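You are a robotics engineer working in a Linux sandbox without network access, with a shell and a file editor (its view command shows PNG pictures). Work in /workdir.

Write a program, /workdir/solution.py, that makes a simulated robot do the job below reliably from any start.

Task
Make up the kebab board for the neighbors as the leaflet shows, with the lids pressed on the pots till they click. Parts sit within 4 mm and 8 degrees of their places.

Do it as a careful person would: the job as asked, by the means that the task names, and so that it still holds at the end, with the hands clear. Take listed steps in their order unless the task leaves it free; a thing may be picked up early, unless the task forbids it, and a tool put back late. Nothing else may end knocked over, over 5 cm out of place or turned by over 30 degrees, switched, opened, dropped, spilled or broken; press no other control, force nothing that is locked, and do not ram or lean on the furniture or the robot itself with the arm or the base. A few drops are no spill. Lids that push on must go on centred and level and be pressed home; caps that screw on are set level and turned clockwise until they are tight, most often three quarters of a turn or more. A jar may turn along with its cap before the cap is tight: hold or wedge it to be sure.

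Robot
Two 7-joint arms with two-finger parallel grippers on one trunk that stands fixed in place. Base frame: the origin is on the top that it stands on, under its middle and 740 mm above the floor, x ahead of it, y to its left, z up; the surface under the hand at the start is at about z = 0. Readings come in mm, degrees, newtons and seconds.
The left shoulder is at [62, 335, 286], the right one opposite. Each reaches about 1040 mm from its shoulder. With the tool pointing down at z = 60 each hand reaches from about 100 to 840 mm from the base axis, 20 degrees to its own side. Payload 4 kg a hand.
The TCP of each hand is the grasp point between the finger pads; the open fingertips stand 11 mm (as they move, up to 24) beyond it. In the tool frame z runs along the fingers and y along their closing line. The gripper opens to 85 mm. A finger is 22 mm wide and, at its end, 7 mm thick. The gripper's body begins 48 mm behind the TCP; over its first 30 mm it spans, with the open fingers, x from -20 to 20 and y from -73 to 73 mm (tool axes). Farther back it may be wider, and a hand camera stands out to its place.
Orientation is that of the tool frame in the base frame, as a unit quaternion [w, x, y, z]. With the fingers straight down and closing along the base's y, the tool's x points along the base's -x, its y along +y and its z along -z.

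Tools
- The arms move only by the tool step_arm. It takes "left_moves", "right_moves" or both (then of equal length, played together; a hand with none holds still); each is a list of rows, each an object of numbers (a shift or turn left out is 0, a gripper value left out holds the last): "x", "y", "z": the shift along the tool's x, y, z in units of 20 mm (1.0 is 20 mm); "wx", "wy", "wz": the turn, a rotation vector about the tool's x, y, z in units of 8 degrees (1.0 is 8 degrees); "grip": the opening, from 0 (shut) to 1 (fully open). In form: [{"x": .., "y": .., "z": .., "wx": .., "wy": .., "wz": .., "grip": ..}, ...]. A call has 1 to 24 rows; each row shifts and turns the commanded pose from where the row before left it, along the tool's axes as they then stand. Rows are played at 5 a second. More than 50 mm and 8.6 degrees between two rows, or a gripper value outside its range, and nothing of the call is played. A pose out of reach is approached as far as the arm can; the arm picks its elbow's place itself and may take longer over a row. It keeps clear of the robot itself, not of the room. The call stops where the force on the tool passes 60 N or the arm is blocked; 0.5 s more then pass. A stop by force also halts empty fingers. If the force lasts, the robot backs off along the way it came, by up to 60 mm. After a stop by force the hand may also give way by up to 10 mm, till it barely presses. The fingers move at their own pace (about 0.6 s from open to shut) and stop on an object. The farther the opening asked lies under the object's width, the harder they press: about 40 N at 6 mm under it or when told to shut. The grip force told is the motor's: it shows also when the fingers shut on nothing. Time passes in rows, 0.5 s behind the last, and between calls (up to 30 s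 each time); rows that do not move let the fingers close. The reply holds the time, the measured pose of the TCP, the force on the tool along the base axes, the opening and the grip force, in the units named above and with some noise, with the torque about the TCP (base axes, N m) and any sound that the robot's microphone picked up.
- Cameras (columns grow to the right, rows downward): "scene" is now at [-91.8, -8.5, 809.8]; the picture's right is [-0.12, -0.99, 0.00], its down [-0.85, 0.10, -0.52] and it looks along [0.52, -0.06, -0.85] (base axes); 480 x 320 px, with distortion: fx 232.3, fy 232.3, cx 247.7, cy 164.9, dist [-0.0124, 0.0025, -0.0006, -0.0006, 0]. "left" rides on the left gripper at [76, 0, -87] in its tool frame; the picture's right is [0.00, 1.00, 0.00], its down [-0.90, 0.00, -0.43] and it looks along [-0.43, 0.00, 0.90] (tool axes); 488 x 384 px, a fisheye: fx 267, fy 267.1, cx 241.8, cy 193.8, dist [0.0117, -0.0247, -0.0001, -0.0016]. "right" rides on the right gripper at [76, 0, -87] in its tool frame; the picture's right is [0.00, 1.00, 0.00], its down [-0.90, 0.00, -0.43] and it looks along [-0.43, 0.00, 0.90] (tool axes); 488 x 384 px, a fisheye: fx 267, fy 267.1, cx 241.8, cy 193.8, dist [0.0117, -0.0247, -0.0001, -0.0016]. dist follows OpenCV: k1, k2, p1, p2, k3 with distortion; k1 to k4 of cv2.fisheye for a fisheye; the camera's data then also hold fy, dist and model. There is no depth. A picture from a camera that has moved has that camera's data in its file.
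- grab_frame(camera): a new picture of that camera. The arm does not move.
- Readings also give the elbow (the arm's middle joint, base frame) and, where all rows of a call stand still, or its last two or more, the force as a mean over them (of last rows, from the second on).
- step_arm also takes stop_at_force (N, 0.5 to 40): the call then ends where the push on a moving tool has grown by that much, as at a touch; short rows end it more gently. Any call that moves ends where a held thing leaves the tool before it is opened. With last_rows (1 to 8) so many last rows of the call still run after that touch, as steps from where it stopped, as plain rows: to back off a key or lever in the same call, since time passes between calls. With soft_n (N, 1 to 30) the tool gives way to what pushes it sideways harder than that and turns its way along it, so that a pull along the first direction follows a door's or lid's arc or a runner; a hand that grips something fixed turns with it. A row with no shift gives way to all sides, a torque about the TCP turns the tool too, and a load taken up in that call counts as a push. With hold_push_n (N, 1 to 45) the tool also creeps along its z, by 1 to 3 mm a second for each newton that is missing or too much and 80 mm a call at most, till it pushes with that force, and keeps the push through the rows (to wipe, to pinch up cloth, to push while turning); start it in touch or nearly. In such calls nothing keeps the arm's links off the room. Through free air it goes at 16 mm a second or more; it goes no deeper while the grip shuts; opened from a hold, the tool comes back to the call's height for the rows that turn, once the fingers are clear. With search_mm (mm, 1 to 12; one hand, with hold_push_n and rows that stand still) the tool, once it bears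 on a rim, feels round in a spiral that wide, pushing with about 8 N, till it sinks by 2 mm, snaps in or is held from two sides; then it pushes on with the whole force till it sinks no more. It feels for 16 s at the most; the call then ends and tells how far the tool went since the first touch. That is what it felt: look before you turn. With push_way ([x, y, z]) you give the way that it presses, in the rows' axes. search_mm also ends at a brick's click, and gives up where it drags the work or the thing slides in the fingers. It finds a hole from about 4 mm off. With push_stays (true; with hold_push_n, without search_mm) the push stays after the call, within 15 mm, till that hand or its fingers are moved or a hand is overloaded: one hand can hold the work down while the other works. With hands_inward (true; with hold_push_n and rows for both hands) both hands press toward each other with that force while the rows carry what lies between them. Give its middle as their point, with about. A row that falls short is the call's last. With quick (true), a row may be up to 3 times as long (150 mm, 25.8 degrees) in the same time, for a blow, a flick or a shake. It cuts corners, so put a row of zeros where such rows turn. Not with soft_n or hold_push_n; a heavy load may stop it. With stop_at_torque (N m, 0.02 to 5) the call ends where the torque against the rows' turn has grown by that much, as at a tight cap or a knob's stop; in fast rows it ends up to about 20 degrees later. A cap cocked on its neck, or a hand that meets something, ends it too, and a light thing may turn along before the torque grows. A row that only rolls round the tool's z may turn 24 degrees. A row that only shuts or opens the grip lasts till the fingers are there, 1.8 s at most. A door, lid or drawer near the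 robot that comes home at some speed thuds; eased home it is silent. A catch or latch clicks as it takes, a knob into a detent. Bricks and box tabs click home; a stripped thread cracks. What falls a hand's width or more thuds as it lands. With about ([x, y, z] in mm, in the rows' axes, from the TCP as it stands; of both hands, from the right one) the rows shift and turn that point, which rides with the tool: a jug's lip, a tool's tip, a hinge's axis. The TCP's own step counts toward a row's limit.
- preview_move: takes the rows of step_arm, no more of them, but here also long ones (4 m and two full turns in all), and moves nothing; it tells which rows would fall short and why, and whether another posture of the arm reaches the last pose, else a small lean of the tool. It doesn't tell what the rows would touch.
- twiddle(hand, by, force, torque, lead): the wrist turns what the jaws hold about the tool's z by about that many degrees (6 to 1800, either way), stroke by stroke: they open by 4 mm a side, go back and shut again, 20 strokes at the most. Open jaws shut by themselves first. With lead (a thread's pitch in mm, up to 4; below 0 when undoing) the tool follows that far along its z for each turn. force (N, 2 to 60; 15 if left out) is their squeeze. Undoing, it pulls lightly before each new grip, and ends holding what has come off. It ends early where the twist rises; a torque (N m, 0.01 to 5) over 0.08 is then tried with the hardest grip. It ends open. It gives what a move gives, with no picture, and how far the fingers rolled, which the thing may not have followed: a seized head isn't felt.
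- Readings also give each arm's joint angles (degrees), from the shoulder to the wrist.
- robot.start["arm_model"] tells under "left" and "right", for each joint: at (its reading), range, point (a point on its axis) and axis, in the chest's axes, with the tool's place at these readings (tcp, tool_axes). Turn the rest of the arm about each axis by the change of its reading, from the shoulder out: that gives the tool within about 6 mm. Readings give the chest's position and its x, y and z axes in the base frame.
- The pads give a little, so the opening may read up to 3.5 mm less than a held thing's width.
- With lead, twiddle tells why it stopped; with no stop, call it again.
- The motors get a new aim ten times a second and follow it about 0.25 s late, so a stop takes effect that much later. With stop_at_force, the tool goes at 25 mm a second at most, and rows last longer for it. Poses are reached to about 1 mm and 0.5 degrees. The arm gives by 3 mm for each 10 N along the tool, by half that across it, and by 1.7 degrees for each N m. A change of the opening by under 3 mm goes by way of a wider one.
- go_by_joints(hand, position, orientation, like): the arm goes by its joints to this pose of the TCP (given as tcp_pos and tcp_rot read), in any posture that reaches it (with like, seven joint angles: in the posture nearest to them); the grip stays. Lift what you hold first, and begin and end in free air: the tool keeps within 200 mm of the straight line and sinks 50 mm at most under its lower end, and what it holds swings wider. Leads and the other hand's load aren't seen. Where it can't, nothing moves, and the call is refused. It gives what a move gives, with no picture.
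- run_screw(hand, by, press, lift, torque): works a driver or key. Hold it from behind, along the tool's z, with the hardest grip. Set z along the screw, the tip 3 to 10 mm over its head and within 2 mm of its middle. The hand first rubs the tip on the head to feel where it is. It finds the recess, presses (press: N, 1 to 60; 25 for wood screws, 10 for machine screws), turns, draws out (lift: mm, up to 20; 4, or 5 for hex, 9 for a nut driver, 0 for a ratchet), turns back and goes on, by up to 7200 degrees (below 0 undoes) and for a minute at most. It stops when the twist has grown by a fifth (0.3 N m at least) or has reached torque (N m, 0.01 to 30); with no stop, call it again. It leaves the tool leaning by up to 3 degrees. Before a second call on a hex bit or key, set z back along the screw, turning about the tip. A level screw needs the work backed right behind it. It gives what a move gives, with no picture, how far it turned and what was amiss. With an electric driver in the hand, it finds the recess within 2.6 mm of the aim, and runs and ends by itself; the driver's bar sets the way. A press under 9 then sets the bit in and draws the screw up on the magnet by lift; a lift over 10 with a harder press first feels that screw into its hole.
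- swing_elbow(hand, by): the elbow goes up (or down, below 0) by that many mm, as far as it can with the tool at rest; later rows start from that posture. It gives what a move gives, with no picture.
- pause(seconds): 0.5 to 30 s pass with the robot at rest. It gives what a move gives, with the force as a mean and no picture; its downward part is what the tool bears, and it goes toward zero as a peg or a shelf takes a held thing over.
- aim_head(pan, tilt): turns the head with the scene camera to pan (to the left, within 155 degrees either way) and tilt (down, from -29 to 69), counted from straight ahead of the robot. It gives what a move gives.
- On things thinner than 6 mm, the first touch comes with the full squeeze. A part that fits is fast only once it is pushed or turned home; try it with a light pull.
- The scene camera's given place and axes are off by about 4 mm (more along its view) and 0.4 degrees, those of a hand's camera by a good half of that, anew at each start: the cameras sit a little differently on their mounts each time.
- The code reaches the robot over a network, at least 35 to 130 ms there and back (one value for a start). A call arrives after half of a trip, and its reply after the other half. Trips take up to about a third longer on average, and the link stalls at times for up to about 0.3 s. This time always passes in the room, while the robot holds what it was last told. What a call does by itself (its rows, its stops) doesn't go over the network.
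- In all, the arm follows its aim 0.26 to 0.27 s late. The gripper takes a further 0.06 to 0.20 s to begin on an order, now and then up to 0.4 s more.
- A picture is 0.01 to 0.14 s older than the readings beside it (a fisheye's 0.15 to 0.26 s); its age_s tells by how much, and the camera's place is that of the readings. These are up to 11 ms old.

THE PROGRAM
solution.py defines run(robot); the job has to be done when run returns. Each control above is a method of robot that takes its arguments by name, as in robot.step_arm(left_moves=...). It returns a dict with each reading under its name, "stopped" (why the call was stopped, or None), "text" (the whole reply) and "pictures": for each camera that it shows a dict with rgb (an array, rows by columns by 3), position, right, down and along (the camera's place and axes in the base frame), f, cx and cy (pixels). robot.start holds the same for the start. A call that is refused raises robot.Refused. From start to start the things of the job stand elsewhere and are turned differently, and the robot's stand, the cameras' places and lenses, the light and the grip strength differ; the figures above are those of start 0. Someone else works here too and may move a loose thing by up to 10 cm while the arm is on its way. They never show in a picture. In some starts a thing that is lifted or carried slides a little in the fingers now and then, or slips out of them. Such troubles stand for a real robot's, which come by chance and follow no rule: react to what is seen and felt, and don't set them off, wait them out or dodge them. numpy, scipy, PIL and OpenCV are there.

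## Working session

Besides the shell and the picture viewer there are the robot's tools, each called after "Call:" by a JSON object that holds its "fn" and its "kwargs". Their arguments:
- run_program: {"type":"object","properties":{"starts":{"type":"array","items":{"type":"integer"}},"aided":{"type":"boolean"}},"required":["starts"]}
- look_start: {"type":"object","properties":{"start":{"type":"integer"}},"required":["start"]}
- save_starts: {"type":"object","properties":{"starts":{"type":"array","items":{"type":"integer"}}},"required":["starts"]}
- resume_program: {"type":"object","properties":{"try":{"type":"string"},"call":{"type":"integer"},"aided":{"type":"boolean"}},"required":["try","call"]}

Start 0 reads:
t: 0.0
left_tcp_pos: [455.8, 59.3, 258.5]
left_tcp_rot: [0.0, 0.0, 1.0, 0.0]
left_ft_force: [0.9, -0.5, -1.0]
left_torque: [0.0, -0.01, 0.01]
left_finger_gap: 85.2
left_grip_force: 0.0
left_joint angles: [20.0, 27.4, -22.4, 82.0, 10.6, 72.6, 136.7]
left_elbow: [243.1, 270.9, 659.3]
right_tcp_pos: [461.8, -286.9, 261.3]
right_tcp_rot: [0.0, 0.0, 1.0, 0.0]
right_ft_force: [0.8, 0.3, -0.1]
right_torque: [0.0, 0.01, 0.01]
right_finger_gap: 85.4
right_grip_force: 0.0
right_joint angles: [-42.2, 41.5, -85.3, 95.3, 41.7, 82.9, 132.1]
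right_elbow: [255.0, -523.6, 606.0]
chest position: [-0.1, 0.1, 285.9]
chest axes: [[1.0, 0.0004, 0.0], [-0.0004, 1.0, 0.0], [0.0, 0.0, 1.0]]
head pan, tilt: [-7.1, 58.7]
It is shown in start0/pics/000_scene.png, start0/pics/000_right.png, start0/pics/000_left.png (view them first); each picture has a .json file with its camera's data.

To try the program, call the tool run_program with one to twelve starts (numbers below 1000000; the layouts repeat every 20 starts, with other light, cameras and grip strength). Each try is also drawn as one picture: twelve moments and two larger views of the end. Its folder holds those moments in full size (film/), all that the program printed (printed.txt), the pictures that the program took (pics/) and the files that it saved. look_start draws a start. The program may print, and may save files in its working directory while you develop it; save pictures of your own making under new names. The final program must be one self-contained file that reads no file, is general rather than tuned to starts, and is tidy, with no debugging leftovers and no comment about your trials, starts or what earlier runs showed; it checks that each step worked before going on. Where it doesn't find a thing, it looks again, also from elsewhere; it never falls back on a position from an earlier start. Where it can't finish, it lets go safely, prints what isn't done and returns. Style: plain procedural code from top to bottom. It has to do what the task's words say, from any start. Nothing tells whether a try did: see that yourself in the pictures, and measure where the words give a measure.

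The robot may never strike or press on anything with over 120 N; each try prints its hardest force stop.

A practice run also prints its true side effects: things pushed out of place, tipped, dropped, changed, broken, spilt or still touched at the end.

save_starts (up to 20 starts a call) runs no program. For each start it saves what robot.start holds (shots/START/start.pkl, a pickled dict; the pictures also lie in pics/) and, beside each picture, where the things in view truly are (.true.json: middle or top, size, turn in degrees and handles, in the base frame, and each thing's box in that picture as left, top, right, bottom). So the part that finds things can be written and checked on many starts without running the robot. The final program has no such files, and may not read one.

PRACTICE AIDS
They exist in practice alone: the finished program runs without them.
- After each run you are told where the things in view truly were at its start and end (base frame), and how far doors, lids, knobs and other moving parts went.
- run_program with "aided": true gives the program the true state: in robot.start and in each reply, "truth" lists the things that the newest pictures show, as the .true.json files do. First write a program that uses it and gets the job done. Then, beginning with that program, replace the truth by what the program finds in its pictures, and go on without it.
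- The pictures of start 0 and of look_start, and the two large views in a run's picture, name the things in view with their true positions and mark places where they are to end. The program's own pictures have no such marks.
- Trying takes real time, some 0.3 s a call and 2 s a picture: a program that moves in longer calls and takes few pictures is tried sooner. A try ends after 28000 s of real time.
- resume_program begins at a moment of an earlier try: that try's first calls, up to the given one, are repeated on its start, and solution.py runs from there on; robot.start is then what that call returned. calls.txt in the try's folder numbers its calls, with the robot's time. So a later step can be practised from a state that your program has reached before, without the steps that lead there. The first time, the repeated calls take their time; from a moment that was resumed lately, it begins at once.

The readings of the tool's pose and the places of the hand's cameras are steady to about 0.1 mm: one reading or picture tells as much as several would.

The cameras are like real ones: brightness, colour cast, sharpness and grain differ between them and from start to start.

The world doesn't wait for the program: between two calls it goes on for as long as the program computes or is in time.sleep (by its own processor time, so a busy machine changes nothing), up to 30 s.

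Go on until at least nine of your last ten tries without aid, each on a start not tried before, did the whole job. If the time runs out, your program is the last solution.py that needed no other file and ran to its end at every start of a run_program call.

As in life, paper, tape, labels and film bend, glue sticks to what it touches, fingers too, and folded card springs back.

```bash
cd /workdir; ls -laR . | head -50; for f in start0/pics/*.json; do echo $f; cat $f; echo; done; nproc; free -g; python3 -c "import cv2, scipy, numpy; print(cv2.__version__, scipy.__version__, numpy.__version__)"; pip list 2>/dev/null
```

```text
.:
total 16
drwxr-xr-x  4 agent agent 4096 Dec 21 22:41 .
drwxr-xr-x 22 root  root  4096 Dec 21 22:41 ..
drwxr-xr-x  2 agent agent 4096 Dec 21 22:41 pics
drwxr-xr-x  3 agent agent 4096 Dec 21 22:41 start0

./pics:
total 8
drwxr-xr-x 2 agent agent 4096 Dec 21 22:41 .
drwxr-xr-x 4 agent agent 4096 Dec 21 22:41 ..

./start0:
total 12
drwxr-xr-x 3 agent agent 4096 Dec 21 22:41 .
drwxr-xr-x 4 agent agent 4096 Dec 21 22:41 ..
drwxr-xr-x 2 agent agent 4096 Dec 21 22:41 pics

./start0/pics:
total 736
drwxr-xr-x 2 agent agent   4096 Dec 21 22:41 .
drwxr-xr-x 3 agent agent   4096 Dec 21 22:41 ..
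-rw-r--r-- 1 agent agent    266 Jan  1  1970 000_left.json
-rw-r--r-- 1 agent agent 259630 Jan  1  1970 000_left.png
-rw-r--r-- 1 agent agent    272 Jan  1  1970 000_right.json
-rw-r--r-- 1 agent agent 251239 Jan  1  1970 000_right.png
-rw-r--r-- 1 agent agent    273 Jan  1  1970 000_scene.json
-rw-r--r-- 1 agent agent 214312 Jan  1  1970 000_scene.png
start0/pics/000_left.json
{"position": [379.8, 60.1, 344.1], "right": [0.0004, 1.0, 0.0003], "down": [0.9021, -0.0005, 0.4315], "along": [0.4315, 0.0, -0.9021], "f": 267.0, "cx": 241.8, "cy": 193.8, "fy": 267.1, "dist": [0.0117, -0.0247, -0.0001, -0.0016], "model": "fisheye", "age_s": 0.234}
start0/pics/000_right.json
{"position": [386.0, -287.3, 347.8], "right": [0.0019, 1.0, 0.0005], "down": [0.9017, -0.0019, 0.4324], "along": [0.4324, -0.0004, -0.9017], "f": 267.0, "cx": 241.8, "cy": 193.8, "fy": 267.1, "dist": [0.0117, -0.0247, -0.0001, -0.0016], "model": "fisheye", "age_s": 0.236}
start0/pics/000_scene.json
{"position": [-91.8, -8.5, 809.8], "right": [-0.1229, -0.9924, 0.0], "down": [-0.848, 0.105, -0.5195], "along": [0.5155, -0.0638, -0.8545], "f": 232.3, "cx": 247.7, "cy": 164.9, "fy": 232.3, "dist": [-0.0124, 0.0025, -0.0006, -0.0006, 0], "model": "radial", "age_s": 0.056}
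2
               total        used        free      shared  buff/cache   available
Mem:               3           0           3           0           0           3
Swap:              0           0           0
4.12.0 1.16.1 2.3.5
```

View /workdir/start0/pics/000_scene.png

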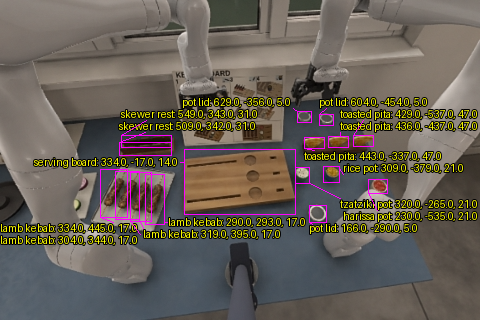

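View /workdir/start0/pics/000_right.png

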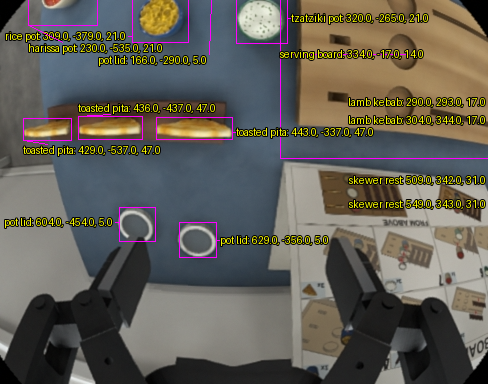

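View /workdir/start0/pics/000_left.png

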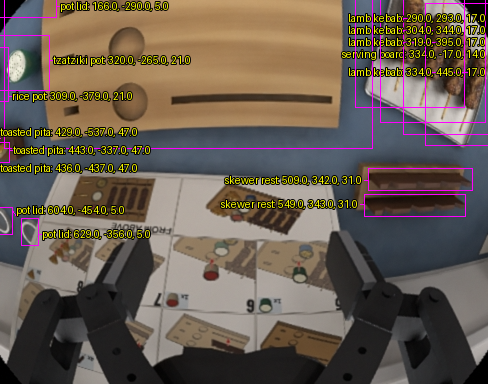

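Call:
{"fn": "save_starts", "kwargs": {"starts": [0,1,2,3,4,5,6,7,8,9,10,11,12,13,14,15,16,17,18,19]}}

```text
shots/0: start.pkl, pics/000_scene.true.json, pics/000_right.true.json, pics/000_left.true.json
shots/1: start.pkl, pics/000_scene.true.json, pics/000_right.true.json, pics/000_left.true.json
shots/2: start.pkl, pics/000_scene.true.json, pics/000_right.true.json, pics/000_left.true.json
shots/3: start.pkl, pics/000_scene.true.json, pics/000_right.true.json, pics/000_left.true.json
shots/4: start.pkl, pics/000_scene.true.json, pics/000_right.true.json, pics/000_left.true.json
shots/5: start.pkl, pics/000_scene.true.json, pics/000_right.true.json, pics/000_left.true.json
shots/6: start.pkl, pics/000_scene.true.json, pics/000_right.true.json, pics/000_left.true.json
shots/7: start.pkl, pics/000_scene.true.json, pics/000_right.true.json, pics/000_left.true.json
shots/8: start.pkl, pics/000_scene.true.json, pics/000_right.true.json, pics/000_left.true.json
shots/9: start.pkl, pics/000_scene.true.json, pics/000_right.true.json, pics/000_left.true.json
shots/10: start.pkl, pics/000_scene.true.json, pics/000_right.true.json, pics/000_left.true.json
shots/11: start.pkl, pics/000_scene.true.json, pics/000_right.true.json, pics/000_left.true.json
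shots/12: start.pkl, pics/000_scene.true.json, pics/000_right.true.json, pics/000_left.true.json
shots/13: start.pkl, pics/000_scene.true.json, pics/000_right.true.json, pics/000_left.true.json
shots/14: start.pkl, pics/000_scene.true.json, pics/000_right.true.json, pics/000_left.true.json
shots/15: start.pkl, pics/000_scene.true.json, pics/000_right.true.json, pics/000_left.true.json
shots/16: start.pkl, pics/000_scene.true.json, pics/000_right.true.json, pics/000_left.true.json
shots/17: start.pkl, pics/000_scene.true.json, pics/000_right.true.json, pics/000_left.true.json
shots/18: start.pkl, pics/000_scene.true.json, pics/000_right.true.json, pics/000_left.true.json
shots/19: start.pkl, pics/000_scene.true.json, pics/000_right.true.json, pics/000_left.true.json
```

Call:
{"fn": "look_start", "kwargs": {"start": 1}}

```text
t: 0.0
left_tcp_pos: [543.3, -12.0, 291.0]
left_tcp_rot: [0.0, 0.0, 1.0, 0.0]
left_ft_force: [-0.1, 1.1, 0.8]
left_torque: [0.01, -0.02, 0.01]
left_finger_gap: 85.0
left_grip_force: 0.0
left_joint angles: [31.9, 41.7, -8.3, 48.7, 5.5, 89.9, 141.8]
left_elbow: [300.9, 184.8, 597.8]
right_tcp_pos: [487.1, -526.3, 287.0]
right_tcp_rot: [0.0, -0.001, 1.0, 0.0]
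right_ft_force: [0.2, -0.1, 0.8]
right_torque: [-0.01, 0.01, -0.01]
right_finger_gap: 85.3
right_grip_force: 0.0
right_joint angles: [-1.3, 25.2, 36.6, 82.0, -15.1, 77.7, -141.5]
right_elbow: [241.1, -343.1, 665.1]
chest position: [-0.0, 0.1, 285.8]
chest axes: [[1.0, 0.0004, 0.0], [-0.0004, 1.0, 0.0], [0.0, 0.0, 1.0]]
head pan, tilt: [-22.0, 61.8]
pictures: runs/002_start1/pics/000_scene.png, runs/002_start1/pics/000_right.png, runs/002_start1/pics/000_left.png
```

```bash
cd /workdir; ls -R shots/0 runs; cat shots/0/pics/000_scene.true.json; python3 -c "
import pickle
s=pickle.load(open('shots/0/start.pkl','rb'))
for k,v in s.items():
    if k=='pictures':
        for c,p in v.items(): print(c,{a:(b.shape if hasattr(b,'shape') else b) for a,b in p.items()})
    else: print(k,':',v)
"
```

```text
runs:
002_start1

runs/002_start1:
pics

runs/002_start1/pics:
000_left.json
000_left.png
000_right.json
000_right.png
000_scene.json
000_scene.png

shots/0:
pics
start.pkl

shots/0/pics:
000_left.json
000_left.png
000_left.true.json
000_right.json
000_right.png
000_right.true.json
000_scene.json
000_scene.png
000_scene.true.json
{"time_s": 0.0, "things": [{"name": "serving board", "centre": [334.0, -17.0, 14.0], "size": [400.0, 220.0, 28.0], "yaw": -89.0, "tilt": 0, "foot_top_z": [0.0, 28.0], "box": [184, 149, 295, 214]}, {"name": "skewer rest", "centre": [509.0, 342.0, 31.0], "size": [192.0, 8.0, 46.0], "yaw": -88.0, "tilt": 0, "foot_top_z": [8.0, 54.0], "box": [119, 142, 171, 155]}, {"name": "skewer rest", "centre": [549.0, 343.0, 31.0], "size": [192.0, 8.0, 46.0], "yaw": -88.0, "tilt": 0, "foot_top_z": [8.0, 54.0], "box": [121, 135, 171, 147]}, {"name": "lamb kebab", "centre": [334.0, 445.0, 17.0], "size": [200.0, 30.0, 27.0], "yaw": -18.0, "tilt": 0, "foot_top_z": [4.0,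 31.0], "box": [100, 169, 127, 217]}, {"name": "lamb kebab", "centre": [319.0, 395.0, 17.0], "size": [200.0, 30.0, 27.0], "yaw": -17.0, "tilt": 0, "foot_top_z": [4.0, 31.0], "box": [115, 171, 139, 219]}, {"name": "lamb kebab", "centre": [304.0, 344.0, 17.0], "size": [200.0, 30.0, 27.0], "yaw": -15.0, "tilt": 0, "foot_top_z": [4.0, 31.0], "box": [130, 172, 151, 221]}, {"name": "lamb kebab", "centre": [290.0, 293.0, 17.0], "size": [200.0, 30.0, 27.0], "yaw": -14.0, "tilt": 0, "foot_top_z": [4.0, 31.0], "box": [145, 174, 164, 224]}, {"name": "rice pot", "centre": [309.0, -379.0, 21.0], "size": [53.0, 53.0, 42.0], "yaw": -59.0, "tilt": 0, "foot_top_z": [0.0, 42.0], "box": [323, 166, 339, 182]}, {"name": "toasted pita", "centre": [443.0, -337.0, 47.0], "size": [76.0, 9.0, 75.0], "yaw": -94.0, "tilt": 0, "foot_top_z": [10.0, 85.0], "box": [304, 137, 324, 148]}, {"name": "tzatziki pot", "centre": [320.0, -265.0, 21.0], "size": [53.0, 53.0, 42.0], "yaw": 80.0, "tilt": 0, "foot_top_z": [0.0, 42.0], "box": [295, 167, 309, 183]}, {"name": "toasted pita", "centre": [436.0, -437.0, 47.0], "size": [76.0, 9.0, 75.0], "yaw": -94.0, "tilt": 0, "foot_top_z": [10.0, 85.0], "box": [328, 136, 348, 147]}, {"name": "harissa pot", "centre": [230.0, -535.0, 21.0], "size": [53.0, 53.0, 42.0], "yaw": 30.0, "tilt": 0, "foot_top_z": [0.0, 42.0], "box": [368, 179, 387, 193]}, {"name": "toasted pita", "centre": [429.0, -537.0, 47.0], "size": [76.0, 9.0, 75.0], "yaw": -94.0, "tilt": 0, "foot_top_z": [10.0, 85.0], "box": [353, 135, 373, 146]}, {"name": "pot lid", "centre": [604.0, -454.0, 5.0], "size": [59.0, 58.0, 10.0], "yaw": 135.0, "tilt": 0, "foot_top_z": [0.0, 10.0], "box": [319, 114, 333, 125]}, {"name": "pot lid", "centre": [629.0, -356.0, 5.0], "size": [59.0, 58.0, 10.0], "yaw": -111.0, "tilt":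 0, "foot_top_z": [0.0, 10.0], "box": [297, 111, 311, 122]}, {"name": "pot lid", "centre": [166.0, -290.0, 5.0], "size": [59.0, 58.0, 10.0], "yaw": 64.0, "tilt": 0, "foot_top_z": [0.0, 10.0], "box": [309, 205, 326, 222]}]}stopped : None
text : t: 0.0
left_tcp_pos: [455.8, 59.3, 258.5]
left_tcp_rot: [0.0, 0.0, 1.0, 0.0]
left_ft_force: [0.9, -0.5, -1.0]
left_torque: [0.0, -0.01, 0.01]
left_finger_gap: 85.2
left_grip_force: 0.0
left_joint angles: [20.0, 27.4, -22.4, 82.0, 10.6, 72.6, 136.7]
left_elbow: [243.1, 270.9, 659.3]
right_tcp_pos: [461.8, -286.9, 261.3]
right_tcp_rot: [0.0, 0.0, 1.0, 0.0]
right_ft_force: [0.8, 0.3, -0.1]
right_torque: [0.0, 0.01, 0.01]
right_finger_gap: 85.4
right_grip_force: 0.0
right_joint angles: [-42.2, 41.5, -85.3, 95.3, 41.7, 82.9, 132.1]
right_elbow: [255.0, -523.6, 606.0]
chest position: [-0.1, 0.1, 285.9]
chest axes: [[1.0, 0.0004, 0.0], [-0.0004, 1.0, 0.0], [0.0, 0.0, 1.0]]
head pan, tilt: [-7.1, 58.7]
t : 0.0
left_tcp_pos : [455.8, 59.3, 258.5]
left_tcp_rot : [0.0, 0.0, 1.0, 0.0]
left_ft_force : [0.9, -0.5, -1.0]
left_torque : [0.0, -0.01, 0.01]
left_finger_gap : 85.2
left_grip_force : 0.0
left_joint angles : [20.0, 27.4, -22.4, 82.0, 10.6, 72.6, 136.7]
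left_elbow : [243.1, 270.9, 659.3]
right_tcp_pos : [461.8, -286.9, 261.3]
right_tcp_rot : [0.0, 0.0, 1.0, 0.0]
right_ft_force : [0.8, 0.3, -0.1]
right_torque : [0.0, 0.01, 0.01]
right_finger_gap : 85.4
right_grip_force : 0.0
right_joint angles : [-42.2, 41.5, -85.3, 95.3, 41.7, 82.9, 132.1]
right_elbow : [255.0, -523.6, 606.0]
chest position : [-0.1, 0.1, 285.9]
chest axes : [[1.0, 0.0004, 0.0], [-0.0004, 1.0, 0.0], [0.0, 0.0, 1.0]]
head pan, tilt : [-7.1, 58.7]
scene {'position': (3,), 'right': (3,), 'down': (3,), 'along': (3,), 'f': 232.3, 'cx': 247.7, 'cy': 164.9, 'fy': 232.3, 'dist': (5,), 'model': 'radial', 'age_s': 0.056, 'rgb': (320, 480, 3)}
right {'position': (3,), 'right': (3,), 'down': (3,), 'along': (3,), 'f': 267.0, 'cx': 241.8, 'cy': 193.8, 'fy': 267.1, 'dist': (4,), 'model': 'fisheye', 'age_s': 0.236, 'rgb': (384, 488, 3)}
left {'position': (3,), 'right': (3,), 'down': (3,), 'along': (3,), 'f': 267.0, 'cx': 241.8, 'cy': 193.8, 'fy': 267.1, 'dist': (4,), 'model': 'fisheye', 'age_s': 0.234, 'rgb': (384, 488, 3)}
arm_model : {'left': {'at': [20.01, 27.38, -22.39, 82.04, 10.57, 72.65, 136.7], 'range': [[-175.0, 175.0], [-126.0, 126.0], [-175.0, 175.0], [2.0, 145.0], [-175.0, 175.0], [-117.0, 117.0], [-175.0, 175.0]], 'point': [[60.0, 330.0, -128.3], [61.8, 335.1, 0.0], [154.9, 307.9, 186.8], [241.8, 270.0, 374.8], [382.6, 128.8, 313.7], [456.1, 59.4, 282.1], [456.0, 59.2, 114.7]], 'axis': [[0.0, 0.0, -1.0], [0.3422, 0.9396, 0.0], [0.4322, -0.1574, 0.888], [0.6341, 0.7531, -0.1752], [0.6948, -0.6544, -0.2982], [0.6856, 0.728, -0.0001], [0.0, 0.0, -1.0]], 'slides': [False, False, False, False, False, False, False], 'tcp': [456.0, 59.2, -27.4], 'tool_axes': [[-1.0, -0.0004, 0.0], [-0.0004, 1.0, 0.0], [0.0, 0.0, -1.0]]}, 'right': {'at': [-42.2, 41.49, -85.33, 95.31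, 41.72, 82.88, 132.13], 'range': [[-175.0, 175.0], [-126.0, 126.0], [-175.0, 175.0], [2.0, 145.0], [-175.0, 175.0], [-117.0, 117.0], [-175.0, 175.0]], 'point': [[60.0, -330.0, -128.3], [56.4, -334.0, 0.0], [155.4, -432.3, 157.6], [255.4, -522.3, 319.4], [391.1, -365.4, 298.0], [461.5, -287.4, 285.0], [461.5, -287.2, 117.5]], 'axis': [[0.0, 0.0, 1.0], [0.6717, 0.7409, 0.0], [-0.4908, 0.4449, -0.7491], [-0.4985, 0.5617, 0.6603], [-0.6661, -0.7357, 0.123], [-0.7413, 0.6712, -0.0003], [-0.0008, -0.0005, 1.0]], 'slides': [False, False, False, False, False, False, False], 'tcp': [461.6, -287.1, -24.5], 'tool_axes': [[-1.0, 0.0005, -0.0008], [0.0005, 1.0, 0.0005], [0.0008, 0.0005, -1.0]]}}
```

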